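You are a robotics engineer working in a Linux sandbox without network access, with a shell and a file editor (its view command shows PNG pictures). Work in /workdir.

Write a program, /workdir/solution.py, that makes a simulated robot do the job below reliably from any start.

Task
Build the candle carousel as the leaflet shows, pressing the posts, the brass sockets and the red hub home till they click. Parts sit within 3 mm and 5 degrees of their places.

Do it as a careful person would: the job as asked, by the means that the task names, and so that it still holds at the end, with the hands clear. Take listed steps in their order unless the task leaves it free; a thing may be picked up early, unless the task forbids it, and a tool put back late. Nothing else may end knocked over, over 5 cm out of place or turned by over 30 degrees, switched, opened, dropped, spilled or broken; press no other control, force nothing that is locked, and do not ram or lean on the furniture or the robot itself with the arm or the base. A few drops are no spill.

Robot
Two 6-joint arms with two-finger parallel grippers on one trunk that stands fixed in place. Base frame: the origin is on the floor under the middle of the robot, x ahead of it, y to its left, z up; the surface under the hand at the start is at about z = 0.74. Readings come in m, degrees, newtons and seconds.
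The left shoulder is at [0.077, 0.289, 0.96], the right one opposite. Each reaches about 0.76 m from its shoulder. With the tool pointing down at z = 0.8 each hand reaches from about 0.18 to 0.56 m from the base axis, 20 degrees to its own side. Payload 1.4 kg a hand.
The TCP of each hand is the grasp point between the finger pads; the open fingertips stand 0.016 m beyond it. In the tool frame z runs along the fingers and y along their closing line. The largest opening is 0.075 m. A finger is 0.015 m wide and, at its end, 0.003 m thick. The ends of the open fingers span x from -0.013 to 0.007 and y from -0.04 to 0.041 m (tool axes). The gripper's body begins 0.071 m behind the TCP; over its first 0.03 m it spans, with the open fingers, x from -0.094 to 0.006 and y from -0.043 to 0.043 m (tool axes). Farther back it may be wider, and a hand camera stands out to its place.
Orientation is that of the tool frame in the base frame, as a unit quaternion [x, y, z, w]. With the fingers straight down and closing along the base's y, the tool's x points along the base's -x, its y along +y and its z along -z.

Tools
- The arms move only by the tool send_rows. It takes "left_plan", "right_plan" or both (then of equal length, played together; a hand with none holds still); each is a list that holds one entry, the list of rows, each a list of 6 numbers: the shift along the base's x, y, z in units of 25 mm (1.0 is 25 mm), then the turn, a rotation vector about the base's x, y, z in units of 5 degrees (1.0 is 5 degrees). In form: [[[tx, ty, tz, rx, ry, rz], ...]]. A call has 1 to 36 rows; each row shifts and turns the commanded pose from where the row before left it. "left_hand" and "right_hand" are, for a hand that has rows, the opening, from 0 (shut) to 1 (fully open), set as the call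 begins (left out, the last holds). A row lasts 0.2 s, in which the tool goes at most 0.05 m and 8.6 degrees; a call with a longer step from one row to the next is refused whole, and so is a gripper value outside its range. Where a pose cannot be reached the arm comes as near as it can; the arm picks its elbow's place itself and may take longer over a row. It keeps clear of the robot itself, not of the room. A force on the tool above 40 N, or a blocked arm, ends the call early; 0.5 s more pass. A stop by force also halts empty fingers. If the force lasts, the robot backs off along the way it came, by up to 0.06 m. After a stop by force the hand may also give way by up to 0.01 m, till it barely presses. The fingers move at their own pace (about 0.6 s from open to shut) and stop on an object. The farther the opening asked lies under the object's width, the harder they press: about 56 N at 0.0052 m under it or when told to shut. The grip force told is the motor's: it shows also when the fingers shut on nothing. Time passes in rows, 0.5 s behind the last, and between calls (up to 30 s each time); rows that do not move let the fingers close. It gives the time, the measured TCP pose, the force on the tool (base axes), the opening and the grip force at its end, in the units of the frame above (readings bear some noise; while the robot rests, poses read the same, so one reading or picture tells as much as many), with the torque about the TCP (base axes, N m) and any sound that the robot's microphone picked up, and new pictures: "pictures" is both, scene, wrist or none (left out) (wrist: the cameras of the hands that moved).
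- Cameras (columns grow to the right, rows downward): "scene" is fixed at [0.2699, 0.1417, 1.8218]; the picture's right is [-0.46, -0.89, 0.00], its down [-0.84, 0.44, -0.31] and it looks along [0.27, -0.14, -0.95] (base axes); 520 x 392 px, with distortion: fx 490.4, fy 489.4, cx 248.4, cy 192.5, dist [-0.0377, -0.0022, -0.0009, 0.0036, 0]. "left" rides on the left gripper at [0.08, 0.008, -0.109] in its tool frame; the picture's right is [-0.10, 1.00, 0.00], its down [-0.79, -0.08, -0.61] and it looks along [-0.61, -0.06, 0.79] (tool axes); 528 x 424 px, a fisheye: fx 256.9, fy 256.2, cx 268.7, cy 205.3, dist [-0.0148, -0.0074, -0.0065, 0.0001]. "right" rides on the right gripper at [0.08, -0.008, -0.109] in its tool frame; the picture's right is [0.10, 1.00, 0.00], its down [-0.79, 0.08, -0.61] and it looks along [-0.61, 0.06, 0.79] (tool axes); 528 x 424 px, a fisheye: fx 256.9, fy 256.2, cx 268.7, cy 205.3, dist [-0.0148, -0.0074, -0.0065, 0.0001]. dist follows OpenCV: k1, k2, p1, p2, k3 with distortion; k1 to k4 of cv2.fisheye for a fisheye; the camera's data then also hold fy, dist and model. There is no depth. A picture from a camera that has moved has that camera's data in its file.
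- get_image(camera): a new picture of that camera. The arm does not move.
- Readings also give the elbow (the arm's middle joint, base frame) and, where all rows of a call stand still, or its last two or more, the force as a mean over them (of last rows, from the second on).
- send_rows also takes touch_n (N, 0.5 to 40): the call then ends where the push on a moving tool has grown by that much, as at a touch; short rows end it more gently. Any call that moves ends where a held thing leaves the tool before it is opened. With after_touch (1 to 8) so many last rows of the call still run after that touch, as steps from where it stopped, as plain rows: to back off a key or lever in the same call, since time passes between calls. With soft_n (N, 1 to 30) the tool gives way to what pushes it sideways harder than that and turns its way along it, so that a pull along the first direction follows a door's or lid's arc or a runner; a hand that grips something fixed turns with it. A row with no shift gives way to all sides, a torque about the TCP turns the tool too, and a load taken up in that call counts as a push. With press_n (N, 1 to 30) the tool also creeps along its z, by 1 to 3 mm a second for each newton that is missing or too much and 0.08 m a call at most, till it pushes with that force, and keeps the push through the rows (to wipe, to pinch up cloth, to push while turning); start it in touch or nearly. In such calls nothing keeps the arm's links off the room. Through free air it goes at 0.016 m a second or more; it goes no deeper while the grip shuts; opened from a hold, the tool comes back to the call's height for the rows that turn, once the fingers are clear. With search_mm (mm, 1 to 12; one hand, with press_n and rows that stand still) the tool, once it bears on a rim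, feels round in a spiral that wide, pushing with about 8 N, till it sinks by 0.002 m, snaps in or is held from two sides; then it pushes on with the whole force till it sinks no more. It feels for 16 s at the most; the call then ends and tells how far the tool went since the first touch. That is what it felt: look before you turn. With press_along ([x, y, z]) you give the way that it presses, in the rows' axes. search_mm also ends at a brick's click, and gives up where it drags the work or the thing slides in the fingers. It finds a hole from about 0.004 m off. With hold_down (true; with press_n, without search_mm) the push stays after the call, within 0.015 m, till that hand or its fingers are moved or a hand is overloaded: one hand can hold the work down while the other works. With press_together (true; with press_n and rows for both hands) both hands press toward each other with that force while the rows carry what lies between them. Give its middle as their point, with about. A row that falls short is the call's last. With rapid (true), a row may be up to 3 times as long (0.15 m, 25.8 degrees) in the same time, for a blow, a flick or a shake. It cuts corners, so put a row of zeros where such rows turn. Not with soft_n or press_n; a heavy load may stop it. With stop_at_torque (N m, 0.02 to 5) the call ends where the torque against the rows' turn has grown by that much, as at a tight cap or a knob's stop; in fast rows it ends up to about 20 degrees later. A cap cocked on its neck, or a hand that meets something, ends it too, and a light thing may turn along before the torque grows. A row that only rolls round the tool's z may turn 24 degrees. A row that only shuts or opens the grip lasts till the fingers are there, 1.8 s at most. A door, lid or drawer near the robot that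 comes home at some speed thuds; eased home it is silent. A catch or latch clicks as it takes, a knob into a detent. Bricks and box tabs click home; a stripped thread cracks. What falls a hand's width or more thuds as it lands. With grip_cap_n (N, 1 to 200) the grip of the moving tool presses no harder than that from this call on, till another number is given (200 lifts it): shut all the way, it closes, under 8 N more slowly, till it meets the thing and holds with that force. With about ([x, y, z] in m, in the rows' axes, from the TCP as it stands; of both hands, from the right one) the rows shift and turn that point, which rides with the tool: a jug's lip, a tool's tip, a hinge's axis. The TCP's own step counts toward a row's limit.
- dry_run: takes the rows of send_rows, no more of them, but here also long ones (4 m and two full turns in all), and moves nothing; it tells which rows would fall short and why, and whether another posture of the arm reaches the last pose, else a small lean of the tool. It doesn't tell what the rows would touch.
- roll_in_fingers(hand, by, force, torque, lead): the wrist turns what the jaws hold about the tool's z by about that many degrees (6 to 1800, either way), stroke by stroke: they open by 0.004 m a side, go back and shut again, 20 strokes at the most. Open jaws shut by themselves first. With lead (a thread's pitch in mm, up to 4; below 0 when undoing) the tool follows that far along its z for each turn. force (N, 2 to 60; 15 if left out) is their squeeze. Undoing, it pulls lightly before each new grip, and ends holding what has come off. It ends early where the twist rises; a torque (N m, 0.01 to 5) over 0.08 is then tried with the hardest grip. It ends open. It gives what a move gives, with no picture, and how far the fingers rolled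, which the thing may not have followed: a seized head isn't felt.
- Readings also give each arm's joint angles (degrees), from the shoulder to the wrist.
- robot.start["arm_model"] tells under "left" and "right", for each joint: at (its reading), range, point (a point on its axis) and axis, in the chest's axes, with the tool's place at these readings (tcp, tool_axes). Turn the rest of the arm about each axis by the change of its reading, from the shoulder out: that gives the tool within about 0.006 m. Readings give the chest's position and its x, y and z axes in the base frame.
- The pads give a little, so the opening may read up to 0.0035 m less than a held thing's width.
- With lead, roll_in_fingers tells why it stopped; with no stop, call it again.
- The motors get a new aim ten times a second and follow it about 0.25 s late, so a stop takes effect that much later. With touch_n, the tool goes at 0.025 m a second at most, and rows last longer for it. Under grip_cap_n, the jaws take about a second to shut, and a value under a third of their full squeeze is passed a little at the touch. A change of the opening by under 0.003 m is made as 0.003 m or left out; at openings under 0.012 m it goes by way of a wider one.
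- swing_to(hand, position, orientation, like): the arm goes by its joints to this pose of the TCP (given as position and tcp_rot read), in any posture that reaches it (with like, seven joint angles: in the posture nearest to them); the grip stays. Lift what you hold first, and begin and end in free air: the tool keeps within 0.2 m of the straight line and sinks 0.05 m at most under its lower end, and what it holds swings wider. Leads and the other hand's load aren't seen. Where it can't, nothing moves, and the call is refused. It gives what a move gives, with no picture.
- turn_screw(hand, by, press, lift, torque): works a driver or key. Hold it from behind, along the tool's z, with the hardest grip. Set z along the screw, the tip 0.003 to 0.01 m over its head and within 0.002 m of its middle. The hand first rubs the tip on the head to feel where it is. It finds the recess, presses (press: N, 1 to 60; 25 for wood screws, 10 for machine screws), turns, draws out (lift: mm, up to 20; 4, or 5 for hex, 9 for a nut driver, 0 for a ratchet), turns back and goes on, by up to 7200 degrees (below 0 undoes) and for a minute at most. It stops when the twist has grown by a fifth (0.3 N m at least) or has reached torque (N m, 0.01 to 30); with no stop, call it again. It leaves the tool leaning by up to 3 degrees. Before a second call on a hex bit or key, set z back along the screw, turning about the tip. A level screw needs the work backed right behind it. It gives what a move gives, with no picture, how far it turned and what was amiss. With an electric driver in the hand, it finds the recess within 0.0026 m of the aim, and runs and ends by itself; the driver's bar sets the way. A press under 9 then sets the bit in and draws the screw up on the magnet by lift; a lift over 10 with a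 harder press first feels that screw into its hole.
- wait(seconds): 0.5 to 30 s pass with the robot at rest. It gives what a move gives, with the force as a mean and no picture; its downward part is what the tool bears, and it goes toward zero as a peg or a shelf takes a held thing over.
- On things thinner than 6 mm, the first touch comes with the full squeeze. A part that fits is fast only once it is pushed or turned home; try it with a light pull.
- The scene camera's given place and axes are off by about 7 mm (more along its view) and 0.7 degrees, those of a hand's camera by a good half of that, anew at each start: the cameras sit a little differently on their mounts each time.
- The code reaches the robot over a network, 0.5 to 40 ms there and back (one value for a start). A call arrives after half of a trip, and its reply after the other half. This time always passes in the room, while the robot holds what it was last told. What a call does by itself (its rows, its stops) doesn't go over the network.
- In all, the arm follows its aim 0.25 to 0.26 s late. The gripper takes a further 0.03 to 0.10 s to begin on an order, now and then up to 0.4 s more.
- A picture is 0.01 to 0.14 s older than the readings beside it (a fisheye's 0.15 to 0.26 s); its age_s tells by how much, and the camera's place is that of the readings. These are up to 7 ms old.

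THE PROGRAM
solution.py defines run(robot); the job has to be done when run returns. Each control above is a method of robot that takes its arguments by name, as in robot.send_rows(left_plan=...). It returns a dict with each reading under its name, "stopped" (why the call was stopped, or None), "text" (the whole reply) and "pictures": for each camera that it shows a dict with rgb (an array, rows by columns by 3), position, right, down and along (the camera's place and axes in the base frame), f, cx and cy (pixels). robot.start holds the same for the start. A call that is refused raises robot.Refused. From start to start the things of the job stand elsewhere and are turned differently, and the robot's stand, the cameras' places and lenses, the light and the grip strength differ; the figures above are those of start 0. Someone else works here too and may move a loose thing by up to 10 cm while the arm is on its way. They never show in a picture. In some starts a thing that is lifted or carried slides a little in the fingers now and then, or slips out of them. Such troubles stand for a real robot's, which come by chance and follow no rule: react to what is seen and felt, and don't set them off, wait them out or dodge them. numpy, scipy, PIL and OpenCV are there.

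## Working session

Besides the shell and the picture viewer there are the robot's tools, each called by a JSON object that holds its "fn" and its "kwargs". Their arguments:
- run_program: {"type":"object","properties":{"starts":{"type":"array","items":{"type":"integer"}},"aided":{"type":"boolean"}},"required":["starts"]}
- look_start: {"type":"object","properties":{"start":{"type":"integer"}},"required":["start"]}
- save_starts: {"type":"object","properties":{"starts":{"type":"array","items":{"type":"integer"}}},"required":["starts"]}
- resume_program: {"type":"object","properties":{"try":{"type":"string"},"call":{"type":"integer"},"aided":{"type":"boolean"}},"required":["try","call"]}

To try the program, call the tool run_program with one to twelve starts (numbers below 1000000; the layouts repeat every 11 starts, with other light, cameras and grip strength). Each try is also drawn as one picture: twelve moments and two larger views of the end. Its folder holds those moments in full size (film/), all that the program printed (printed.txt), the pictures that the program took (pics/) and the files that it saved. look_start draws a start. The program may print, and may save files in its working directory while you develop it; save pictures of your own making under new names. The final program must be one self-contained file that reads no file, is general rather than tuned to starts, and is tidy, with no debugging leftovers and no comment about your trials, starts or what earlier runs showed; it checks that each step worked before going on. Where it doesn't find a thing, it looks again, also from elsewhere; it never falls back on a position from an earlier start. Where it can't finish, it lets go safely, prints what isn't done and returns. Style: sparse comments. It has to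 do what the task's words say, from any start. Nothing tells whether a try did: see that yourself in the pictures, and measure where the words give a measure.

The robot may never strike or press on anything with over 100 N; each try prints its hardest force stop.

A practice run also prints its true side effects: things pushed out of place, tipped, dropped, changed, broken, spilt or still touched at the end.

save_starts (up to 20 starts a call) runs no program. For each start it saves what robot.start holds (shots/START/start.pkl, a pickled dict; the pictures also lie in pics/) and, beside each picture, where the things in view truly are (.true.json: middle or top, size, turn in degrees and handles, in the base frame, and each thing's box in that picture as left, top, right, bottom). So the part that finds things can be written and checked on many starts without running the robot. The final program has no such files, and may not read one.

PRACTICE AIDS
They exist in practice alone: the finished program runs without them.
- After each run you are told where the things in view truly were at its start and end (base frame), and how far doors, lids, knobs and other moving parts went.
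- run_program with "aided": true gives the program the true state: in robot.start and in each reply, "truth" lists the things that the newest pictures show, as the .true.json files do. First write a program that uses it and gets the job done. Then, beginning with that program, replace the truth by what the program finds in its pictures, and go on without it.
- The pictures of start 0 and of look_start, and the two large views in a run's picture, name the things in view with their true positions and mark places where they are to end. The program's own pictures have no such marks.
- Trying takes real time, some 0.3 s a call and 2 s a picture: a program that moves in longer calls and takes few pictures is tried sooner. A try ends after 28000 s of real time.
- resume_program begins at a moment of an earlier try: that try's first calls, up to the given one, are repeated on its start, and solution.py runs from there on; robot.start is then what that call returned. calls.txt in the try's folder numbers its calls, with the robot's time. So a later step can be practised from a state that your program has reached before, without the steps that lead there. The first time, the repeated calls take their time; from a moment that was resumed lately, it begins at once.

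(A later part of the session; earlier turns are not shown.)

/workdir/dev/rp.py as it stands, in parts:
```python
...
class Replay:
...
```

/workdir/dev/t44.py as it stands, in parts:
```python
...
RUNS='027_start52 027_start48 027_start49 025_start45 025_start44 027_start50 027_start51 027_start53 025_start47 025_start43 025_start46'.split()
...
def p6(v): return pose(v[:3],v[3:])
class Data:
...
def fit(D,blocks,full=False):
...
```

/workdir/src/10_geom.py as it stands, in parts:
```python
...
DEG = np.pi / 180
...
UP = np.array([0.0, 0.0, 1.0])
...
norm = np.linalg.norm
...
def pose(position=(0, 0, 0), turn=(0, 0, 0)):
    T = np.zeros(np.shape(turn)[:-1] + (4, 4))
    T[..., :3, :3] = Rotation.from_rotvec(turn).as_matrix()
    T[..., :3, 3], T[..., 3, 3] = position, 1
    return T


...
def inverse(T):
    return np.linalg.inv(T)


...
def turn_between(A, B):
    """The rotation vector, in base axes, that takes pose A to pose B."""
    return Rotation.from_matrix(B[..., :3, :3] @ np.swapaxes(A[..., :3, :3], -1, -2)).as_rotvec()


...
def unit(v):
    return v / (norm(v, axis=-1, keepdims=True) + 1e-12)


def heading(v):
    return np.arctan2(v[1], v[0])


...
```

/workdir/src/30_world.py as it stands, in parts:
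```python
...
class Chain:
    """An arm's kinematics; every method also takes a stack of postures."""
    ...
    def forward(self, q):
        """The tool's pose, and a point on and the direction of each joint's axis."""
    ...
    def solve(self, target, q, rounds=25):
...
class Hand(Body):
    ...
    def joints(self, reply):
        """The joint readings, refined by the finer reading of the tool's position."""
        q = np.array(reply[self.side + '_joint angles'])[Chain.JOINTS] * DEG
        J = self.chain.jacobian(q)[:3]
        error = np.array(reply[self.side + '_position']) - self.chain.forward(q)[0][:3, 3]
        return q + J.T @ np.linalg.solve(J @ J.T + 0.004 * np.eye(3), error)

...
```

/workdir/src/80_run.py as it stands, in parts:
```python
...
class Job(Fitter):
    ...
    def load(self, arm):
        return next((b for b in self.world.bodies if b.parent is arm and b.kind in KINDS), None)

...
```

```bash
cd /workdir/dev; export OMP_NUM_THREADS=1; cat > /tmp/t.py <<'EOF'
from rp import *
R=Replay('027_start52'); j=R.job
for side,calls in (('left',[0,391,415,416,417,426,455,470,487,491,492]),('right',[0,419,423,668,695,710,734,747,755])):
  a=j.arms[side]
  for c in calls:
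    r=R.L[c][2]
    if side+'_position' not in r: continue
    q=np.array(r[side+'_joint angles'])[Chain.JOINTS]*DEG; T=a.chain.forward(q)[0]
    print(side,c,q/DEG,(a.joints(r)-q)/DEG,(np.array(r[side+'_position'])-T[:3,3])*1000,np.array(r[side+'_position']), (Rotation.from_quat(r[side+'_tcp_rot'])*Rotation.from_matrix(T[:3,:3]).inv()).as_rotvec()/DEG, r[side+'_elbow'])
EOF
PYTHONPATH=.:$PYTHONPATH python3 /tmp/t.py; awk '$1>=660' ../runs/027_start52/notes.txt | grep -v " guess " | grep -v "fit scene" | cut -c1-160 | head -70
```

```text
left 0 [31.1 15.3 91.5 72.5 88.8 30. ] [-0.03 -0.01 -0.04 -0.03  0.02 -0.  ] [0.4  0.04 0.15] [0.31 0.12 0.96] [ 0.01 -0.   -0.04] [0.1369, 0.2539, 1.2151]
left 391 [ 55.6  17.   78.6  71.8 133.2  79.3] [-0.02 -0.01 -0.03 -0.03  0.02  0.  ] [ 0.27 -0.02  0.29] [0.35 0.03 1.03] [ 0.01  0.   -0.03] [0.115, 0.22, 1.213]
left 415 [ 21.8  45.8  48.1  54.2  68.7 -35.5] [-0.02  0.    0.01  0.01  0.01  0.  ] [ 0.02  0.25 -0.1 ] [0.56 0.06 0.97] [ 0.05  0.02 -0.03] [0.2541, 0.2221, 1.1441]
left 416 [ 18.7  65.1  34.3  48.7  63.6 -46.2] [-0.02  0.05  0.03  0.01  0.01 -0.  ] [-0.09  0.32 -0.7 ] [0.62 0.06 0.87] [0.04 0.15 0.04] [0.3059, 0.217, 1.0709]
left 417 [ 18.7  65.   33.5  48.7  63.5 -46.2] [-0.05  0.06  0.04  0.02  0.01  0.  ] [-0.08  0.6  -0.93] [0.63 0.06 0.88] [-0.08  0.08  0.01] [0.3059, 0.217, 1.0709]
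left 426 [ 18.5  65.2  33.2  48.8  63.4 -46.3] [ 0.02 -0.02  0.03  0.06 -0.01  0.01] [-0.39 -0.14 -0.01] [0.63 0.06 0.88] [0.07 0.08 0.04] [0.3059, 0.217, 1.0709]
left 455 [ 18.4  65.7  32.6  49.1  63.2 -46.5] [ 0.   -0.01  0.01  0.02 -0.    0.  ] [-0.14 -0.02 -0.05] [0.63 0.06 0.88] [-0.05  0.03 -0.03] [0.3068, 0.2179, 1.069]
left 470 [ 18.4  65.9  32.5  49.3  63.1 -46.6] [-0.04 -0.02 -0.01  0.    0.01 -0.  ] [0.19 0.38 0.18] [0.63 0.06 0.88] [-0.05  0.01  0.03] [0.308, 0.2178, 1.0681]
left 487 [ 18.5  67.9  34.   53.1  63.  -46.6] [ 0.   -0.    0.01  0.01 -0.    0.  ] [-0.09  0.01 -0.05] [0.6  0.07 0.84] [0.02 0.06 0.02] [0.3109, 0.216, 1.0601]
left 491 [ 18.5  67.4  34.4  52.9  63.  -46.6] [-0.   -0.02  0.04  0.06 -0.01  0.01] [-0.37  0.1  -0.11] [0.6  0.07 0.84] [-0.01 -0.02  0.05] [0.3099, 0.216, 1.0611]
left 492 [ 18.5  67.4  34.4  52.9  63.  -46.6] [-0.   -0.04  0.03  0.07 -0.01  0.01] [-0.37  0.1   0.09] [0.6  0.07 0.84] [-0.01 -0.02  0.05] [0.31, 0.2159, 1.062]
right 0 [-38.9   6.2 103.   72.6  90.4 -38. ] [ 0.02 -0.03 -0.04 -0.01 -0.01  0.  ] [ 0.28 -0.05  0.3 ] [ 0.24 -0.48  0.96] [-0.   -0.06  0.09] [0.0982, -0.3301, 1.222]
right 419 [ 19.7  62.8  47.5  44.9  52.2 -49. ] [-0.    0.04  0.01 -0.01  0.01 -0.  ] [-0.04 -0.09 -0.44] [ 0.57 -0.04  0.83] [-0.03  0.07  0.02] [0.2998, -0.2141, 1.081]
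right 423 [ 19.6  60.1  60.2  33.8  51.7 -48.2] [-0.02 -0.04  0.03  0.05 -0.01  0.01] [-0.21 -0.21  0.13] [ 0.56 -0.04  0.8 ] [-0.06 -0.05  0.04] [0.2939, -0.2169, 1.092]
right 668 [ 16.1  78.6  25.7  72.3  64.  111. ] [ 0.01  0.02  0.02  0.02  0.   -0.  ] [-0.22  0.01 -0.26] [ 0.57 -0.04  0.81] [-0.03 -0.02 -0.05] [0.3282, -0.223, 1.0118]
right 695 [ 15.9  80.2  21.6  73.   62.4 111.1] [-0.04  0.03  0.01 -0.01  0.02  0.  ] [ 0.13 -0.42 -0.39] [ 0.57 -0.04  0.81] [-0.12  0.03 -0.07] [0.3291, -0.2233, 1.005]
right 734 [ 15.9  83.   17.8  75.5  62.9 110.3] [ 0.01 -0.03 -0.02 -0.01 -0.01  0.  ] [0.1  0.19 0.42] [ 0.57 -0.04  0.8 ] [-0.05 -0.06 -0.  ] [0.331, -0.223, 0.9921]
662   fit right base:0.92/114 turn:0.71/225 post:0.83/28 post:0.88/56 tree:0.88/49 tree:0.81/62 tree:0.86/49 s1.1
662   fit right sock:0.88/45 s0.7
663   fit left base:0.90/108 turn:0.81/188 bar:0.49/52 post:0.86/98 post:0.88/62 tree:0.18/17 tree:0.85/40 tree:0.81/13 s0.7
663   fit left base:0.90/108 turn:0.81/188 bar:0.49/52 post:0.86/98 post:0.88/62 tree:0.85/41 tree:0.81/13 s0.6
663   fit left sock:0.80/34 s1.3
663 hover [2.9 0.3 -0.9 -0.3 -1.0 0.2] 4.32
665 aligned [0.9 2.0 0.7 0.4 -1.1 0.2] -1.11
666 dip [-1.9 -1.3 3.3 -0.5 -0.9 0.1]
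669   fit right base:0.92/114 turn:0.70/224 post:0.83/28 post:0.89/57 tree:0.88/51 tree:0.78/62 tree:0.85/52 s2.3
669   fit right sock:0.88/51 s1.1
670   fit left base:0.89/106 turn:0.81/188 bar:0.52/51 post:0.86/98 post:0.88/62 tree:0.18/15 tree:0.85/39 tree:0.74/12 s3.9
670   fit left base:0.89/106 turn:0.81/187 bar:0.52/51 post:0.86/98 post:0.88/62 tree:0.85/39 tree:0.72/13 s3.9
670   fit left sock:0.83/35 s0.6
670 hover [2.3 2.0 -0.9 0.4 -1.3 0.0] 4.13
673   fit right base:0.91/115 turn:0.71/226 post:0.81/31 post:0.88/56 tree:0.86/47 tree:0.77/61 tree:0.86/49 s2.7
673   fit right sock:0.89/42 s0.6
673 hover [2.0 -0.6 -2.2 -0.2 -1.2 -0.1] 2.62
680   fit right base:0.92/111 turn:0.70/226 post:0.83/32 post:0.88/56 tree:0.86/41 tree:0.83/58 tree:0.85/50 s2.4
680   fit right sock:0.89/28 s0.2
681   fit left base:0.89/106 turn:0.82/186 bar:0.47/52 post:0.86/98 post:0.90/62 tree:0.24/13 tree:0.85/36 tree:0.81/11 s1.3
681   fit left base:0.89/106 turn:0.82/186 bar:0.48/52 post:0.86/98 post:0.90/62 tree:0.85/37 tree:0.81/12 s1.3
681   fit left sock:0.82/27 s0.6
681 hover [0.8 -4.0 -4.7 -1.2 -0.8 -0.1] 2.97
688   fit right base:0.92/111 turn:0.71/223 post:0.81/32 post:0.88/57 tree:0.89/41 tree:0.79/62 tree:0.87/46 s2.9
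688   fit right sock:0.89/32 s0.7
688 hover [-2.3 -3.2 -6.5 -1.3 -0.1 0.1] 1.29
696   fit right base:0.92/111 turn:0.74/226 post:0.83/34 post:0.88/60 tree:0.86/45 tree:0.78/59 tree:0.86/50 s3.3
696   fit right sock:0.89/33 s0.7
697   fit left base:0.89/112 turn:0.82/186 bar:0.48/52 post:0.86/98 post:0.90/62 tree:0.25/13 tree:0.86/36 tree:0.80/11 s0.5
697   fit left base:0.89/112 turn:0.82/186 bar:0.48/52 post:0.86/98 post:0.90/62 tree:0.86/36 tree:0.80/11 s0.5
697   fit left sock:0.86/20 s0.9
697 hover [-4.8 -4.4 -9.6 -1.5 0.2 0.0] 2.87
704 aligned [2.7 0.1 0.7 -1.4 -1.2 0.3] -3.75
705 dip [2.9 -0.4 0.9 -1.6 -1.4 0.4]
706 TROUBLE the socket does not go in
710   fit left base:0.87/109 turn:0.80/187 bar:0.50/49 post:0.86/96 post:0.90/60 tree:0.43/15 tree:0.85/36 tree:0.65/6 s4.7
710   fit left tray:0.37/13 sock:0.34/7 s0.1
710   fit left tray:0.36/12 sock:0.63/6 s1.1
711   fit right base:0.92/109 turn:0.72/230 bar:0.92/29 post:0.82/43 post:0.86/65 tree:0.82/39 tree:0.79/49 tree:0.85/42 s9.0
711 aim [-1000.0]
711 aim [5.6]
711 watch 3.03 44 0
711 route 2 0 1
713   fit right base:0.07/141 turn:0.09/216 bar:0.05/37 post:0.17/33 post:0.10/62 tree:0.16/52 tree:0.16/55 tree:0.52/45 s1.1
713   fit right base:0.27/140 turn:0.28/219 bar:0.09/60 post:0.10/31 post:0.67/58 tree:0.26/41 tree:0.58/53 tree:0.47/40 s3.3
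713   fit right base:0.09/142 turn:0.11/221 bar:0.04/37 post:0.17/34 post:0.10/62 tree:0.15/51 tree:0.11/53 tree:0.45/47 s3.8
713 TROUBLE the base is not where it was
716 find base 0.567 [0.47 -0.01 0.74] 0.762 [0.922 0.582 0.724 0.872 0.825]
717   fit left base:0.85/98 turn:0.79/175 bar:0.51/47 post:0.85/92 post:0.84/60 tree:0.51/13 tree:0.82/35 tree:0.51/5 s1.7
717   fit left tray:0.08/6 sock:0.26/0 s0.1
718   fit right base:0.92/142 turn:0.73/225 bar:0.92/39 post:0.80/32 post:0.86/59 tree:0.86/36 tree:0.79/53 tree:0.87/39 s4.9
718   fit right tray:0.76/10 s1.2
718 aim [-1000.0]
718 aim [5.4]
718 watch 3.05 39 0
718 route 2 0 1
720   fit right base:0.92/141 turn:0.75/225 bar:0.85/53 post:0.83/39 post:0.85/58 tree:0.86/35 tree:0.80/50 tree:0.87/44 s3.8
720   fit right sock:0.91/33 s0.6
722   fit right base:0.91/122 turn:0.72/229 post:0.81/29 post:0.89/59 tree:0.87/46 tree:0.79/61 tree:0.87/51 s3.4
722   fit right sock:0.88/44 s0.6
724   fit right base:0.92/112 turn:0.75/223 post:0.79/29 post:0.88/60 tree:0.88/46 tree:0.80/62 tree:0.86/52 s4.5
724   fit right sock:0.88/47 s0.5
725   fit left base:0.85/97 turn:0.79/173 bar:0.54/45 post:0.85/92 post:0.84/59 tree:0.48/14 tree:0.82/34 tree:0.48/5 s1.2
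725 hover [-1.6 1.4 -5.1 0.5 -0.5 -0.1] 2.02
732   fit right base:0.91/112 turn:0.67/224 post:0.74/30 post:0.86/57 tree:0.85/43 tree:0.60/62 tree:0.85/54 s10.8
732   fit right base:0.92/112 turn:0.73/227 post:0.82/31 post:0.88/57 tree:0.86/51 tree:0.80/65 tree:0.88/52 s3.9
732 shifted base 0.522 0.818
732   fit right sock:0.88/37 s0.6
732 hover [4.0 0.2 -4.5 -0.6 -1.2 -0.1] 5.58
735   fit right base:0.91/110 turn:0.73/221 post:0.83/27 post:0.88/57 tree:0.88/42 tree:0.78/62 tree:0.83/52 s4.1
```

```bash
cd /workdir/dev; export OMP_NUM_THREADS=1; cat > t46.py <<'EOF'
from t44 import *
import copy
for run in RUNS:
    D=Data(run); W={s:d['Wt'].copy() for s,d in D.d.items()}
    for s,d in D.d.items(): d['Wt']=d['Wt']*np.where(d['q'][:,2]<48*DEG,1e-3,1)[:,None,None]
    r,raw,P,B=fit(D,['off','sag','mount','root','play'],True)
    print(run,*[f"{s} {P[s]['off']/DEG}" for s in P])
    for (side,d),e in zip(D.d.items(),raw):
        for i in np.flatnonzero(d['q'][:,2]<41*DEG):
            ch=D.ch[side]; T,pts,_=ch.forward(d['q'][i]); cam=T@d['mount']; u=unit(pts[3]-pts[1])
            tw=np.r_[cam[:3,:3]@e[i,:3],cam[:3,:3]@e[i,3:]]; v=tw[:3]+np.cross(tw[3:],pts[3]-cam[:3,3])
            print('    ',side,d['call'][i],D.keys[d['li'][i]][0],'%.0f'%norm(W[side][i]@e[i]),'q',np.round(d['q'][i]/DEG),'radial %.1f'%(tw[:3]@u*1000),'r %.0f'%(norm(pts[3]-pts[1])*1000),tw*U)
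EOF
python3 t46.py | cut -c1-150 | head -150
```

```text
027_start52 left [-3.15  0.72  0.21  5.41 -0.6   1.95] right [ 2.96  0.6  -0.22 -2.99  0.81 -0.48]
     left 425 base 27 q [ 19.  65.  33.  49.  63. -46.] radial -14.0 r 509 [-12.73   5.    -3.21   0.14  -0.23   0.03]
     left 489 base 28 q [ 19.  68.  34.  53.  63. -47.] radial -14.4 r 508 [-13.36   3.99  -3.89   0.15  -0.13   0.06]
     left 710 base 25 q [ 19.  68.  36.  57.  63. -46.] radial -11.4 r 507 [-10.73   4.27  -0.29   0.51  -0.39  -0.  ]
     right 345 base 2 q [ 27.  48.  35.  87.  69. -58.] radial -1.5 r 507 [-0.86 -0.58 -1.21  0.29 -0.13 -0.3 ]
     right 528 base 9 q [19. 71. 30. 68. 91. 93.] radial -5.0 r 511 [-5.13 -0.43 -0.65 -0.24 -0.21  0.11]
     right 554 base 7 q [ 16.  70.  38.  67.  64. 111.] radial -3.4 r 505 [-3.39 -0.67  0.14 -0.21 -0.13  0.08]
     right 576 base 6 q [ 16.  72.  40.  63.  64. 111.] radial -2.6 r 502 [-2.58 -0.69  0.1  -0.17 -0.12 -0.19]
     right 616 base 5 q [ 16.  74.  35.  67.  64. 111.] radial -2.0 r 508 [-2.05 -0.03 -0.06 -0.23 -0.21 -0.12]
     right 652 base 11 q [ 16.  75.  30.  69.  64. 111.] radial -5.1 r 511 [-5.03 -0.99 -0.56 -0.18 -0.12 -0.09]
     right 669 base 16 q [ 16.  79.  26.  72.  64. 111.] radial -7.5 r 513 [-7.15 -1.87 -1.22 -0.27  0.01 -0.06]
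     right 696 base 17 q [ 16.  80.  22.  73.  62. 111.] radial -7.8 r 515 [-7.57 -1.78 -0.49 -0.19  0.09 -0.11]
     right 711 base 10 q [ 16.  80.  19.  75.  62. 111.] radial -2.2 r 516 [-3.19 -0.47  6.97  0.23 -1.33 -0.03]
     right 718 base 10 q [ 14.  72.  31.  73.  64. 108.] radial -5.3 r 511 [-5.5   0.22 -0.43 -0.25 -0.24  0.07]
     right 720 base 12 q [ 14.  76.  23.  77.  63. 108.] radial -5.4 r 514 [-6.   -0.16  2.45 -0.07 -0.61 -0.03]
     right 722 base 11 q [ 16.  76.  32.  71.  64. 111.] radial -4.5 r 510 [-4.34 -1.31  0.09 -0.33 -0.04 -0.08]
     right 724 base 10 q [ 16.  80.  23.  74.  64. 110.] radial -3.6 r 515 [-3.82 -1.05  3.62 -0.1  -0.74 -0.1 ]
     right 735 base 15 q [ 16.  83.  18.  75.  63. 110.] radial -6.1 r 516 [-6.06 -1.06  0.03 -0.43  0.13 -0.09]
     right 748 base 14 q [ 15.  84.  16.  76.  57. 110.] radial 5.6 r 516 [ 6.38 -0.2  -6.98 -0.6   1.32 -0.15]
     right 756 base 20 q [ 15.  85.  20.  77.  57. 110.] radial 2.1 r 516 [ 1.97 -1.49 16.02  0.59 -3.28 -0.32]
027_start48 left [-0.8  -0.24 -0.18  2.54  1.88  1.99] right [ 1.31  0.05  0.24 -1.26 -0.89 -0.74]
     left 963 base 11 q [38. 52. 27. 59. 83. -7.] radial -5.2 r 513 [-2.28  2.83 -4.22  0.53  0.57 -0.33]
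     right 626 base 1 q [ 11.  42.  40.  67.  50. -46.] radial -0.8 r 503 [-0.91  0.63 -0.28  0.13 -0.05  0.09]
027_start49 left [-2.3   0.55  0.36 -0.39 -1.24 -2.83] right [ 1.11  0.54 -0.2  -4.59 -1.52  0.85]
     left 488 base 2 q [ 17.  67.  32.  57.  62. -44.] radial -1.0 r 510 [-1.23  0.07  0.52  0.06 -0.18  0.19]
     left 662 base 1 q [40. 46. 37. 62. 97. 13.] radial 0.4 r 506 [-0.08  0.18  0.96  0.14 -0.03 -0.05]
     left 986 base 4 q [38. 45. 40. 55. 83. -5.] radial -1.4 r 502 [-0.92  1.3  -0.13  0.09  0.26 -0.16]
     right 328 base 2 q [ 29.  46.  37.  87.  71. -55.] radial -1.6 r 506 [-0.87 -0.76 -1.22  0.26  0.12 -0.35]
     right 991 base 3 q [  9.  38.  41.  79.  70. -36.] radial -2.4 r 502 [-2.34 -0.01 -1.01 -0.05 -0.1  -0.08]
025_start45 left [ 1.1  -0.09 -0.23 -1.69  0.16  1.58] right [-1.76 -0.16  0.64  1.68 -3.54  3.34]
     left 897 base 1 q [40. 53. 20. 71. 90. -0.] radial -0.4 r 515 [-0.43  0.42  0.14 -0.05  0.04  0.08]
     left 899 base 2 q [37. 48. 35. 63. 89. -3.] radial -0.6 r 507 [-0.23 -0.25 -1.06 -0.03 -0.   -0.09]
     left 901 base 2 q [37. 47. 39. 60. 89. -2.] radial -0.2 r 503 [ 0.1  -0.41 -1.02  0.17 -0.04 -0.08]
     left 956 base 2 q [40. 49. 32. 65. 89. -1.] radial -1.2 r 509 [-1.    0.86 -0.26  0.07 -0.01  0.02]
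     left 958 base 2 q [37. 47. 38. 61. 88. -3.] radial -0.5 r 505 [-0.23 -0.33 -1.07  0.15 -0.1   0.1 ]
     left 990 base 2 q [37. 47. 38. 60. 88. -2.] radial 0.1 r 504 [-0.31 -0.78 -0.16  0.01 -0.21  0.02]
     left 1036 base 5 q [37. 42. 36. 71. 89. -3.] radial -2.4 r 506 [-1.25  1.55 -1.41  0.27  0.28  0.05]
     left 1038 base 4 q [37. 54. 23. 74. 88. -3.] radial -1.6 r 515 [-1.31  1.13 -0.27  0.1  -0.06  0.18]
     left 1040 base 4 q [37. 52. 28. 70. 88. -3.] radial -1.4 r 512 [-0.85  0.54 -0.96  0.31  0.07  0.24]
     left 1055 base 3 q [37. 55. 21. 73. 88. -3.] radial -1.2 r 515 [-0.87  1.06 -0.15 -0.14 -0.02  0.1 ]
     right 744 base 2 q [ 14.  48.  33.  69.  63. -47.] radial -0.9 r 509 [-1.29  1.09 -0.08 -0.14 -0.03 -0.01]
025_start44 left [-0.03 -0.16  0.21 -1.69  1.59  1.61] right [-0.27  0.17  1.01 -3.31 -1.39 -5.41]
027_start50 left [ 0.34 -0.45  0.13  0.76  0.54  0.77] right [-0.61 -0.03  0.43  0.99 -1.59 -3.27]
     left 710 base 1 q [37. 46. 36. 61. 85. -7.] radial 0.0 r 506 [ 0.27  0.76  0.45 -0.08 -0.14  0.08]
     left 921 base 4 q [39. 45. 38. 57. 85. -5.] radial -1.3 r 505 [-1.58  1.52  0.94  0.24  0.15 -0.01]
     left 982 base 3 q [37. 51. 29. 60. 85. -5.] radial -1.1 r 512 [-0.99  0.99  0.1  -0.06 -0.06 -0.12]
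     right 351 base 1 q [ 25.  46.  39.  85.  61. -71.] radial 0.3 r 504 [ 0.03  0.72 -0.02 -0.01 -0.01  0.05]
027_start51 left [-1.06 -0.05  0.36 -1.21 -2.18  1.07] right [ 0.74  0.15  0.22 -1.    2.13  2.6 ]
     left 921 base 5 q [40. 44. 40. 57. 86. -6.] radial -1.7 r 502 [-1.98  1.38  0.54  0.21  0.22  0.  ]
     left 985 base 2 q [38. 50. 30. 61. 85. -8.] radial -0.4 r 511 [-0.34  0.38  0.12 -0.21  0.06  0.  ]
     right 324 base 1 q [ 28.  44.  41.  83.  69. -57.] radial -0.3 r 502 [ 0.38 -0.39 -0.84  0.21  0.07 -0.18]
027_start53 left [-0.91 -0.06  0.18 -0.2  -0.08  4.44] right [ 0.89  0.31 -0.22 -1.92 -0.21  1.53]
     left 648 base 2 q [ 37.  49.  30.  67.  76. -23.] radial -0.1 r 511 [ 0.31  0.79  0.11  0.24  0.08 -0.09]
     left 754 base 2 q [41. 44. 38. 66. 86. -9.] radial 0.4 r 505 [-0.57 -0.31  1.07  0.07 -0.01  0.17]
     left 756 base 2 q [ 38.  56.  20.  72.  85. -12.] radial 0.5 r 515 [-0.13  0.39  1.5   0.11 -0.01 -0.04]
     left 758 base 2 q [ 38.  53.  29.  67.  85. -11.] radial -0.2 r 512 [ 0.05 -0.04 -0.45  0.25  0.04  0.  ]
     left 767 base 1 q [ 38.  54.  23.  71.  85. -11.] radial -0.1 r 515 [-0.06  0.48  0.33  0.04 -0.01 -0.11]
     left 770 base 3 q [ 38.  51.  31.  66.  85. -11.] radial -0.9 r 510 [-0.69  0.1  -0.77  0.3   0.25 -0.03]
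     left 790 base 2 q [ 38.  56.  21.  71.  84. -12.] radial 0.1 r 515 [ 0.25  1.01  0.82 -0.13 -0.1  -0.17]
     left 828 base 2 q [41. 47. 34. 63. 86. -9.] radial -0.7 r 508 [-0.02  0.65 -0.65 -0.11 -0.05  0.01]
     left 988 base 4 q [ 38.  51.  30.  61.  84. -10.] radial -0.4 r 511 [-0.22  1.78  1.36 -0.    0.27 -0.08]
     right 326 base 2 q [ 29.  47.  37.  85.  71. -56.] radial -0.6 r 505 [ 0.44 -0.78 -1.11  0.2   0.03  0.11]
025_start47 left [ 0.54 -0.04  0.15  0.41 -0.49  0.97] right [ 0.44 -0.18  0.22  1.27  0.95  0.84]
     left 689 base 2 q [39. 47. 33. 62. 88. -3.] radial 0.4 r 509 [1.17 1.17 0.5  0.03 0.12 0.23]
     left 750 base 4 q [ 42.  46.  37.  61.  82. -11.] radial -1.1 r 506 [-0.64  1.67  0.38  0.26  0.34  0.12]
     left 764 base 3 q [ 39.  48.  36.  61.  80. -15.] radial 1.0 r 506 [ 1.12 -0.23  0.26 -0.24 -0.11 -0.1 ]
     left 860 base 2 q [43. 43. 39. 64. 89. -0.] radial 0.7 r 503 [ 1.47  0.2  -0.21 -0.19  0.11  0.24]
     left 862 base 2 q [40. 52. 29. 67. 88. -3.] radial -0.5 r 512 [ 0.01  0.45 -0.45 -0.21  0.14  0.17]
     left 864 base 3 q [40. 50. 33. 63. 88. -3.] radial -0.5 r 509 [ 0.44 -0.13 -1.7  -0.08  0.12  0.13]
     left 987 base 3 q [41. 53. 21. 72. 87. -4.] radial -1.5 r 515 [-0.13  0.6  -2.03  0.08  0.26 -0.08]
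     left 991 base 3 q [39. 51. 32. 64. 86. -5.] radial -0.8 r 509 [-0.23 -0.39 -1.65  0.11  0.1   0.18]
     left 1004 base 3 q [39. 49. 37. 62. 86. -5.] radial -0.4 r 506 [-0.16 -0.72 -1.43 -0.14  0.08  0.04]
     left 1027 base 2 q [39. 51. 30. 66. 86. -5.] radial 0.2 r 511 [ 0.64  0.49  0.12 -0.19 -0.19  0.19]
     left 1076 base 2 q [42. 47. 30. 67. 89.  0.] radial -0.3 r 511 [ 0.27  1.28  0.47 -0.24 -0.07 -0.02]
     left 1078 base 2 q [40. 47. 39. 58. 88. -1.] radial -0.2 r 503 [-0.07  0.82  0.56 -0.15 -0.06  0.07]
     left 1092 base 3 q [39. 46. 41. 57. 88. -1.] radial 0.8 r 502 [ 0.59 -0.1   0.77 -0.26 -0.24 -0.14]
     left 1136 base 6 q [39. 45. 34. 65. 86. -4.] radial -1.8 r 508 [-0.67  3.35  0.66 -0.01  0.44 -0.12]
     left 1138 base 4 q [39. 46. 41. 56. 86. -4.] radial -0.8 r 502 [ 0.28  2.54  0.77 -0.23  0.01 -0.09]
     right 39 tray 3 q [ -5.  52.  35.  72.  63. -51.] radial -0.8 r 507 [-0.62  1.79 -0.35 -0.3   0.19  0.  ]
025_start43 left [-1.09 -0.21  0.61 -1.83  1.41  2.09] right [ 1.09 -0.53  0.06 -4.98 -0.29 -1.72]
     left 853 base 2 q [41. 49. 29. 67. 83. -9.] radial -0.3 r 512 [-0.43  0.59  0.63 -0.05 -0.07  0.18]
     left 855 base 5 q [ 40.  55.  25.  65.  82. -10.] radial 0.2 r 514 [-0.98  0.99  2.87 -0.25 -0.33  0.12]
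     left 857 base 2 q [40. 51. 35. 61. 82. -9.] radial -0.3 r 508 [-0.09 -0.4  -1.06  0.05  0.05  0.01]
     left 873 base 2 q [40. 53. 29. 65. 82. -9.] radial -0.5 r 512 [-1.03 -0.4  -0.06  0.01 -0.14  0.05]
     left 922 base 8 q [41. 49. 31. 66. 83. -8.] radial -4.0 r 511 [-3.25  2.68 -0.86  0.48  0.32  0.06]
     left 924 base 3 q [40. 53. 28. 66. 82. -9.] radial -0.8 r 512 [-1.09  0.58  0.4   0.16 -0.2   0.12]
     left 926 base 3 q [40. 51. 33. 62. 82. -9.] radial -1.0 r 509 [-0.43  0.15 -1.37  0.35  0.05 -0.1 ]
     left 945 base 4 q [40. 51. 37. 60. 83. -9.] radial -0.1 r 506 [-1.01 -1.08 -0.16  0.25 -0.22  0.27]
     left 948 base 3 q [40. 48. 41. 57. 82. -8.] radial -0.7 r 502 [-1.45 -1.05 -0.62  0.3   0.05 -0.03]
     left 958 base 3 q [40. 50. 34. 62. 82. -8.] radial -0.3 r 509 [-0.99 -0.08  0.55  0.03 -0.28  0.03]
025_start46 left [-0.44  0.17 -0.3   1.26 -0.55  0.15] right [ 0.08  0.44 -0.13  0.99 -0.1  -1.79]
```

```bash
cd /workdir/dev; export OMP_NUM_THREADS=1; cat > t47.py <<'EOF'
from t44 import *
run=sys.argv[1]; D=Data(run); r,raw,P,B=fit(D,['off','sag','mount','root','play'],True)
L=load(run); print(L[0][2]['chest position'],L[0][2]['chest axes'],L[400][2].get('chest position'))
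k=[i for i,k in enumerate(D.keys) if k[0]=='base'][-1]; print(D.keys[k],B[k][:3,3],heading(B[k][:3,0])/DEG,[ (t['name'],t['centre'],t['yaw']) for t in [r for r in L if r[2].get('truth')][-1][2]['truth'] if t['name'] in('carousel base','turned post','cross bar')])
yaw=float(sys.argv[2]) if len(sys.argv)>2 else heading(B[k][:3,0])/DEG
Bt=pose((*D.keys[k][1],.74),UP*yaw*DEG)
for side,d in D.d.items():
    for i in np.flatnonzero(d['li']==k)[::2]:
        H=Bt@d['T'][i]@inverse(d['mount']@p6(P[side]['mount'])); T=D.ch[side].forward(d['q'][i])[0]
        dq=D.ch[side].solve(H,d['q'][i])[0]-d['q'][i]
        print(side,d['call'][i],np.round(d['q'][i]/DEG),'dp',np.round((H-T)[:3,3]*1000,1),'dr',np.round(turn_between(T,H)/DEG,1),'dq',np.round(dq/DEG,1))
EOF
python3 t47.py 027_start52 | cut -c1-170
```

```text
[-0.0001, 0.0, 0.96] [[1.0, 0.0, 0.0], [0.0, 1.0, 0.0], [0.0, 0.0, 1.0]] [-0.0001, 0.0, 0.96]
('base', (0.469, -0.027)) [ 0.47 -0.01  0.74] -1.1059306997313365 [('carousel base', [0.469, -0.027, 0.765], -94.0), ('cross bar', [0.469, -0.027, 0.9], -94.0), ('turned 
left 73 [ 14.   2. 142.  -7.  54. -39.] dp [ -4.6   8.1 -18.3] dr [0.6 7.5 4.1] dq [-0.9  3.4 -1.9  3.7  1.2  3.8]
left 147 [ 46.  13. 107.  16.  94.   3.] dp [  5.   20.7 -20.6] dr [3.9 5.6 3.9] dq [-2.5  3.4 -2.9  6.4  0.1  1.8]
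left 200 [ 17.   7. 137. -15.  76. -16.] dp [ -5.1  11.3 -19.9] dr [0.7 7.1 3.9] dq [-1.3  3.1 -2.8  6.   1.   2.9]
left 307 [ 30.   7. 138. -18.  63. -25.] dp [  5.2  15.7 -21.4] dr [2.5 7.1 4.3] dq [-2.3  3.6 -3.   5.7  0.7  2.6]
left 425 [ 19.  65.  33.  49.  63. -46.] dp [-14.4  24.3 -18.2] dr [1.4 7.1 4.2] dq [-1.8  0.8  0.4  4.8  0.5  2.8]
left 710 [ 19.  68.  36.  57.  63. -46.] dp [-12.4  25.5 -10.5] dr [1.9 6.8 4.6] dq [-2.1  2.5 -3.4  6.7  0.5  2.8]
right 36 [ 34.  31. 127. -35.  94.   3.] dp [-5.6  3.8  8.4] dr [ 0.6 -3.1  2.3] dq [ 0.7 -1.3  3.  -4.7 -0.8 -1.9]
right 107 [ 25.  23. 100.  27.  89.  -0.] dp [-0.9  2.2  3.9] dr [-0.4 -2.6  2. ] dq [ 0.7 -1.8  2.4 -2.7  0.6 -1.9]
right 152 [ 13.  23. 112.  42.  42. -83.] dp [ 2.1 -1.7 -2.3] dr [-0.2 -3.8  2.8] dq [ 0.  -0.6  1.2 -1.2  0.9 -4.1]
right 197 [ 45.  34. 107.   6. 122.  38.] dp [-6.6  5.8  4.7] dr [ 0.7 -2.4  2.5] dq [ 1.3 -1.9  3.7 -5.   0.3 -1.9]
right 217 [ 51.  37. 107.   2. 141.  47.] dp [-8.4  5.1  4.3] dr [ 0.8 -2.4  2.4] dq [ 1.5 -1.9  4.4 -6.5  0.6 -2.4]
right 249 [ 49.  27. 128. -29. 116.  18.] dp [-10.    1.6   5.3] dr [ 0.3 -2.1  2.1] dq [ 1.3 -1.6  3.4 -4.1  0.2 -1.8]
right 273 [ 42.  14. 138. -25. 118.  19.] dp [-5.4  4.4  8.2] dr [ 0.7 -2.5  2.3] dq [ 1.  -1.8  2.6 -4.1 -0.3 -1.9]
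right 280 [ 51.  45.  89.  24. 146.  63.] dp [-6.3  6.2  1.6] dr [ 0.9 -2.4  2.1] dq [ 1.3 -1.9  4.6 -6.7  0.9 -2.2]
right 304 [ 35.  29. 134. -41. 101.   7.] dp [-5.8  3.1  8. ] dr [ 0.  -2.2  2.2] dq [ 0.7 -1.5  2.4 -3.1 -0.6 -1.9]
right 345 [ 27.  48.  35.  87.  69. -58.] dp [-0.4  3.6 -0.2] dr [ 0.5 -3.4  2.5] dq [ 0.8 -5.1  9.4 -6.8  0.7 -2. ]
right 353 [ 27.  42.  57.  71.  68. -58.] dp [-0.2  5.8 -0.1] dr [-0.  -3.2  2.5] dq [ 1.1 -2.3  4.  -3.9  1.2 -1.8]
right 420 [ 20.  63.  48.  45.  52. -49.] dp [-4.1  5.2  0. ] dr [-0.6 -3.   2.1] dq [ 1.  -2.8  5.5 -4.1  0.9 -2.1]
right 428 [ 19.  63.  54.  38.  51. -49.] dp [-2.3  5.9  0.8] dr [-0.5 -3.2  2.3] dq [ 0.9 -2.   3.9 -3.4  0.8 -2.4]
right 435 [ 19.  63.  54.  38.  52. -49.] dp [-3.   8.2  1.3] dr [-0.4 -3.5  2.6] dq [ 1.2 -2.2  4.2 -3.7  0.8 -2.5]
right 447 [ 19.  64.  54.  38.  51. -49.] dp [-2.3  7.2  1.1] dr [-0.5 -3.4  2.8] dq [ 1.  -1.8  3.4 -2.9  0.7 -2.9]
right 456 [  9.  61.  89. -53.  21.  -4.] dp [-6.4  5.5  8.3] dr [ 0.6 -3.3  1.8] dq [ 0.5 -0.7  1.4 -3.9 -1.3 -0.1]
right 465 [ 17.  58.  65.  31.  47. -49.] dp [-2.7  5.7 -0.4] dr [-0.6 -3.1  2.6] dq [ 0.9 -1.1  2.3 -1.9  0.5 -3. ]
right 479 [ 18.  61.  50.  45.  52. -50.] dp [-1.   9.4  5.3] dr [ 0.4 -4.1  3. ] dq [ 1.  -2.6  4.5 -4.2 -0.1 -2.8]
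right 490 [ 18.  61.  55.  39.  53. -49.] dp [-2.7  8.1  1.2] dr [-0.4 -3.4  2.6] dq [ 1.2 -2.1  4.1 -3.7  0.7 -2.3]
right 524 [21. 65. 48. 56. 92. 95.] dp [-0.5  9.3  1. ] dr [-0.2 -3.   3.2] dq [ 1.1 -2.2  4.5 -5.1  0.8 -2.3]
right 534 [25. 38. 56. 73. 89. -0.] dp [ 1.8  4.2 -0.1] dr [-0.  -3.2  2.7] dq [ 0.9 -2.7  4.7 -4.8  1.  -2.1]
right 556 [ 16.  70.  43.  60.  63. 111.] dp [-1.5  4.8 -0.1] dr [-0.4 -3.5  2.7] dq [ 0.7 -2.   3.9 -4.   1.1 -2.4]
right 616 [ 16.  74.  35.  67.  64. 111.] dp [-2.5  4.9 -0.8] dr [-0.5 -3.4  2.7] dq [ 0.8 -3.   6.  -5.1  1.2 -2.3]
right 669 [ 16.  79.  26.  72.  64. 111.] dp [-7.9  3.2 -2.2] dr [-0.3 -3.1  2.7] dq [ 0.7 -6.9 14.1 -9.1  1.  -2.3]
right 711 [ 16.  80.  19.  75.  62. 111.] dp [-2.9  8.3  6.4] dr [ 0.1 -4.7  3.1] dq [  1.   -8.2  15.3 -10.4   0.9  -2.5]
right 720 [ 14.  76.  23.  77.  63. 108.] dp [-5.5  7.3  1.3] dr [-0.3 -4.   3.1] dq [ 1.1 -7.1 13.8 -9.4  1.1 -2.4]
right 724 [ 16.  80.  23.  74.  64. 110.] dp [-2.8  4.7  2.7] dr [-0.1 -4.   2.7] dq [ 0.7 -6.8 13.1 -9.1  1.1 -2.2]
right 748 [ 15.  84.  16.  76.  57. 110.] dp [ 2.   5.9 -7.7] dr [-0.9 -2.1  2.9] dq [ 0.7 -7.2 16.  -9.2  1.3 -2.6]
```

```bash
cd /workdir/dev; export OMP_NUM_THREADS=1; python3 t47.py 027_start52 -3.8 | cut -c1-270
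```

```text
[-0.0001, 0.0, 0.96] [[1.0, 0.0, 0.0], [0.0, 1.0, 0.0], [0.0, 0.0, 1.0]] [-0.0001, 0.0, 0.96]
('base', (0.469, -0.027)) [ 0.47 -0.01  0.74] -1.1059306997313365 [('carousel base', [0.469, -0.027, 0.765], -94.0), ('cross bar', [0.469, -0.027, 0.9], -94.0), ('turned post', [0.464, -0.105, 0.83], 22.0)]
left 73 [ 14.   2. 142.  -7.  54. -39.] dp [  3.9  12.3 -18.3] dr [0.8 7.5 1.4] dq [-2.7  5.8 -5.2  7.3 -1.5 -0.6]
left 147 [ 46.  13. 107.  16.  94.   3.] dp [  6.3  24.4 -20.6] dr [4.1 5.5 1.2] dq [-3.5  3.  -2.3  6.  -2.2 -1.1]
left 200 [ 17.   7. 137. -15.  76. -16.] dp [  4.2  13.  -19.9] dr [0.8 7.1 1.2] dq [-2.7  5.  -5.4  7.5 -1.8 -0.2]
left 307 [ 30.   7. 138. -18.  63. -25.] dp [  9.4  19.7 -21.4] dr [2.6 7.1 1.6] dq [-4.   4.5 -4.7  8.1 -2.5 -0.9]
left 425 [ 19.  65.  33.  49.  63. -46.] dp [ -9.3  17.5 -18.2] dr [1.6 7.1 1.5] dq [ -1.5  17.7 -31.3  23.1  -0.5   0.4]
left 710 [ 19.  68.  36.  57.  63. -46.] dp [ -6.7  20.7 -10.5] dr [2.1 6.8 2. ] dq [ -1.8  19.3 -34.   25.1  -0.1   0.2]
right 36 [ 34.  31. 127. -35.  94.   3.] dp [-5.9  4.3  8.4] dr [ 0.6 -3.1 -0.4] dq [ 1.7 -1.2  2.8 -4.5  2.4 -0.1]
right 107 [ 25.  23. 100.  27.  89.  -0.] dp [-4.7  2.7  3.9] dr [-0.5 -2.6 -0.7] dq [ 1.4 -2.4  3.3 -3.   2.4  1. ]
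right 152 [ 13.  23. 112.  42.  42. -83.] dp [-2.8  2.7 -2.3] dr [-0.3 -3.8  0.1] dq [ 1.  -3.   4.8 -6.4  1.2  1.2]
right 197 [ 45.  34. 107.   6. 122.  38.] dp [-5.8  7.8  4.7] dr [ 0.7 -2.4 -0.2] dq [ 1.8 -0.9  1.5 -2.1  2.2  1.2]
right 217 [ 51.  37. 107.   2. 141.  47.] dp [-7.6  7.1  4.3] dr [ 0.7 -2.4 -0.3] dq [ 1.9 -0.5  1.1 -1.3  2.4  1.7]
right 249 [ 49.  27. 128. -29. 116.  18.] dp [-8.4  5.   5.3] dr [ 0.2 -2.1 -0.6] dq [ 2.3 -0.7  1.4 -1.9  3.2  0.6]
right 273 [ 42.  14. 138. -25. 118.  19.] dp [-7.3  7.8  8.2] dr [ 0.6 -2.5 -0.4] dq [ 2.6 -1.2  1.3 -2.   3.2  0.9]
right 280 [ 51.  45.  89.  24. 146.  63.] dp [-4.6  7.3  1.6] dr [ 0.9 -2.4 -0.6] dq [ 1.4  0.2  0.2 -0.3  2.   2.6]
right 304 [ 35.  29. 134. -41. 101.   7.] dp [-7.3  4.3  8. ] dr [-0.  -2.2 -0.5] dq [ 2.  -1.4  2.1 -2.4  2.8  0.2]
right 345 [ 27.  48.  35.  87.  69. -58.] dp [-2.   3.6 -0.2] dr [ 0.4 -3.4 -0.2] dq [ 1.  -6.6 12.  -9.   1.4  0.9]
right 353 [ 27.  42.  57.  71.  68. -58.] dp [-1.6  5.9 -0.1] dr [-0.1 -3.2 -0.2] dq [ 1.3 -3.4  5.9 -5.7  1.8  1.2]
right 420 [ 20.  63.  48.  45.  52. -49.] dp [-4.3  0.4  0. ] dr [-0.6 -3.  -0.6] dq [ 0.7 -5.  10.  -7.9  2.   0.6]
right 428 [ 19.  63.  54.  38.  51. -49.] dp [-2.8  1.   0.8] dr [-0.5 -3.2 -0.4] dq [ 0.7 -4.1  8.2 -7.2  1.9  0.4]
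right 435 [ 19.  63.  54.  38.  52. -49.] dp [-3.5  3.4  1.3] dr [-0.5 -3.5 -0.1] dq [ 0.9 -4.3  8.5 -7.5  1.9  0.2]
right 447 [ 19.  64.  54.  38.  51. -49.] dp [-2.8  2.4  1.1] dr [-0.6 -3.4  0.1] dq [ 0.8 -3.9  7.8 -6.9  1.8 -0.1]
right 456 [  9.  61.  89. -53.  21.  -4.] dp [-7.8  0.3  8.3] dr [ 0.5 -3.3 -0.9] dq [ 0.3 -2.1  4.7 -6.1  1.2  0.2]
right 465 [ 17.  58.  65.  31.  47. -49.] dp [-3.9  1.5 -0.4] dr [-0.6 -3.1 -0.1] dq [ 0.7 -3.2  6.5 -6.1  1.7  0. ]
right 479 [ 18.  61.  50.  45.  52. -50.] dp [-1.9  4.3  5.3] dr [ 0.3 -4.1  0.3] dq [ 0.8 -5.   9.3 -8.2  1.1 -0.1]
right 490 [ 18.  61.  55.  39.  53. -49.] dp [-3.7  3.4  1.2] dr [-0.5 -3.4 -0.1] dq [ 0.9 -4.2  8.3 -7.4  1.8  0.4]
right 524 [21. 65. 48. 56. 92. 95.] dp [-2.   4.6  1. ] dr [-0.3 -3.   0.5] dq [ 0.9 -3.7  7.5 -6.4  1.4  0.2]
right 534 [25. 38. 56. 73. 89. -0.] dp [-1.8  4.7 -0.1] dr [-0.1 -3.2  0. ] dq [ 1.2 -3.6  6.  -5.3  1.8  0.8]
right 556 [ 16.  70.  43.  60.  63. 111.] dp [-2.   0.5 -0.1] dr [-0.4 -3.4 -0. ] dq [ 0.5 -4.9  9.8 -8.2  1.4  0.3]
right 616 [ 16.  74.  35.  67.  64. 111.] dp [-3.   0.5 -0.8] dr [-0.5 -3.4  0. ] dq [ 0.5 -6.5 13.  -9.7  1.5  0.3]
right 669 [ 16.  79.  26.  72.  64. 111.] dp [-8.5 -1.  -2.2] dr [-0.4 -3.1  0. ] dq [  0.5 -10.4  21.2 -13.8   1.3   0.3]
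right 711 [ 16.  80.  19.  75.  62. 111.] dp [-3.   3.4  6.4] dr [-0.1 -4.7  0.4] dq [  0.7 -12.6  24.  -16.    1.4   0.2]
right 720 [ 14.  76.  23.  77.  63. 108.] dp [-6.8  2.7  1.3] dr [-0.4 -3.9  0.4] dq [  0.8 -11.4  22.2 -14.6   1.4   0.3]
right 724 [ 16.  80.  23.  74.  64. 110.] dp [-3.3  0.3  2.7] dr [-0.2 -4.  -0. ] dq [  0.5 -10.8  21.  -14.2   1.3   0.4]
right 748 [ 15.  84.  16.  76.  57. 110.] dp [ 1.7  1.  -7.7] dr [-0.9 -2.1  0.2] dq [ 0.4 -5.3 11.9 -8.5  1.4  0.1]
```

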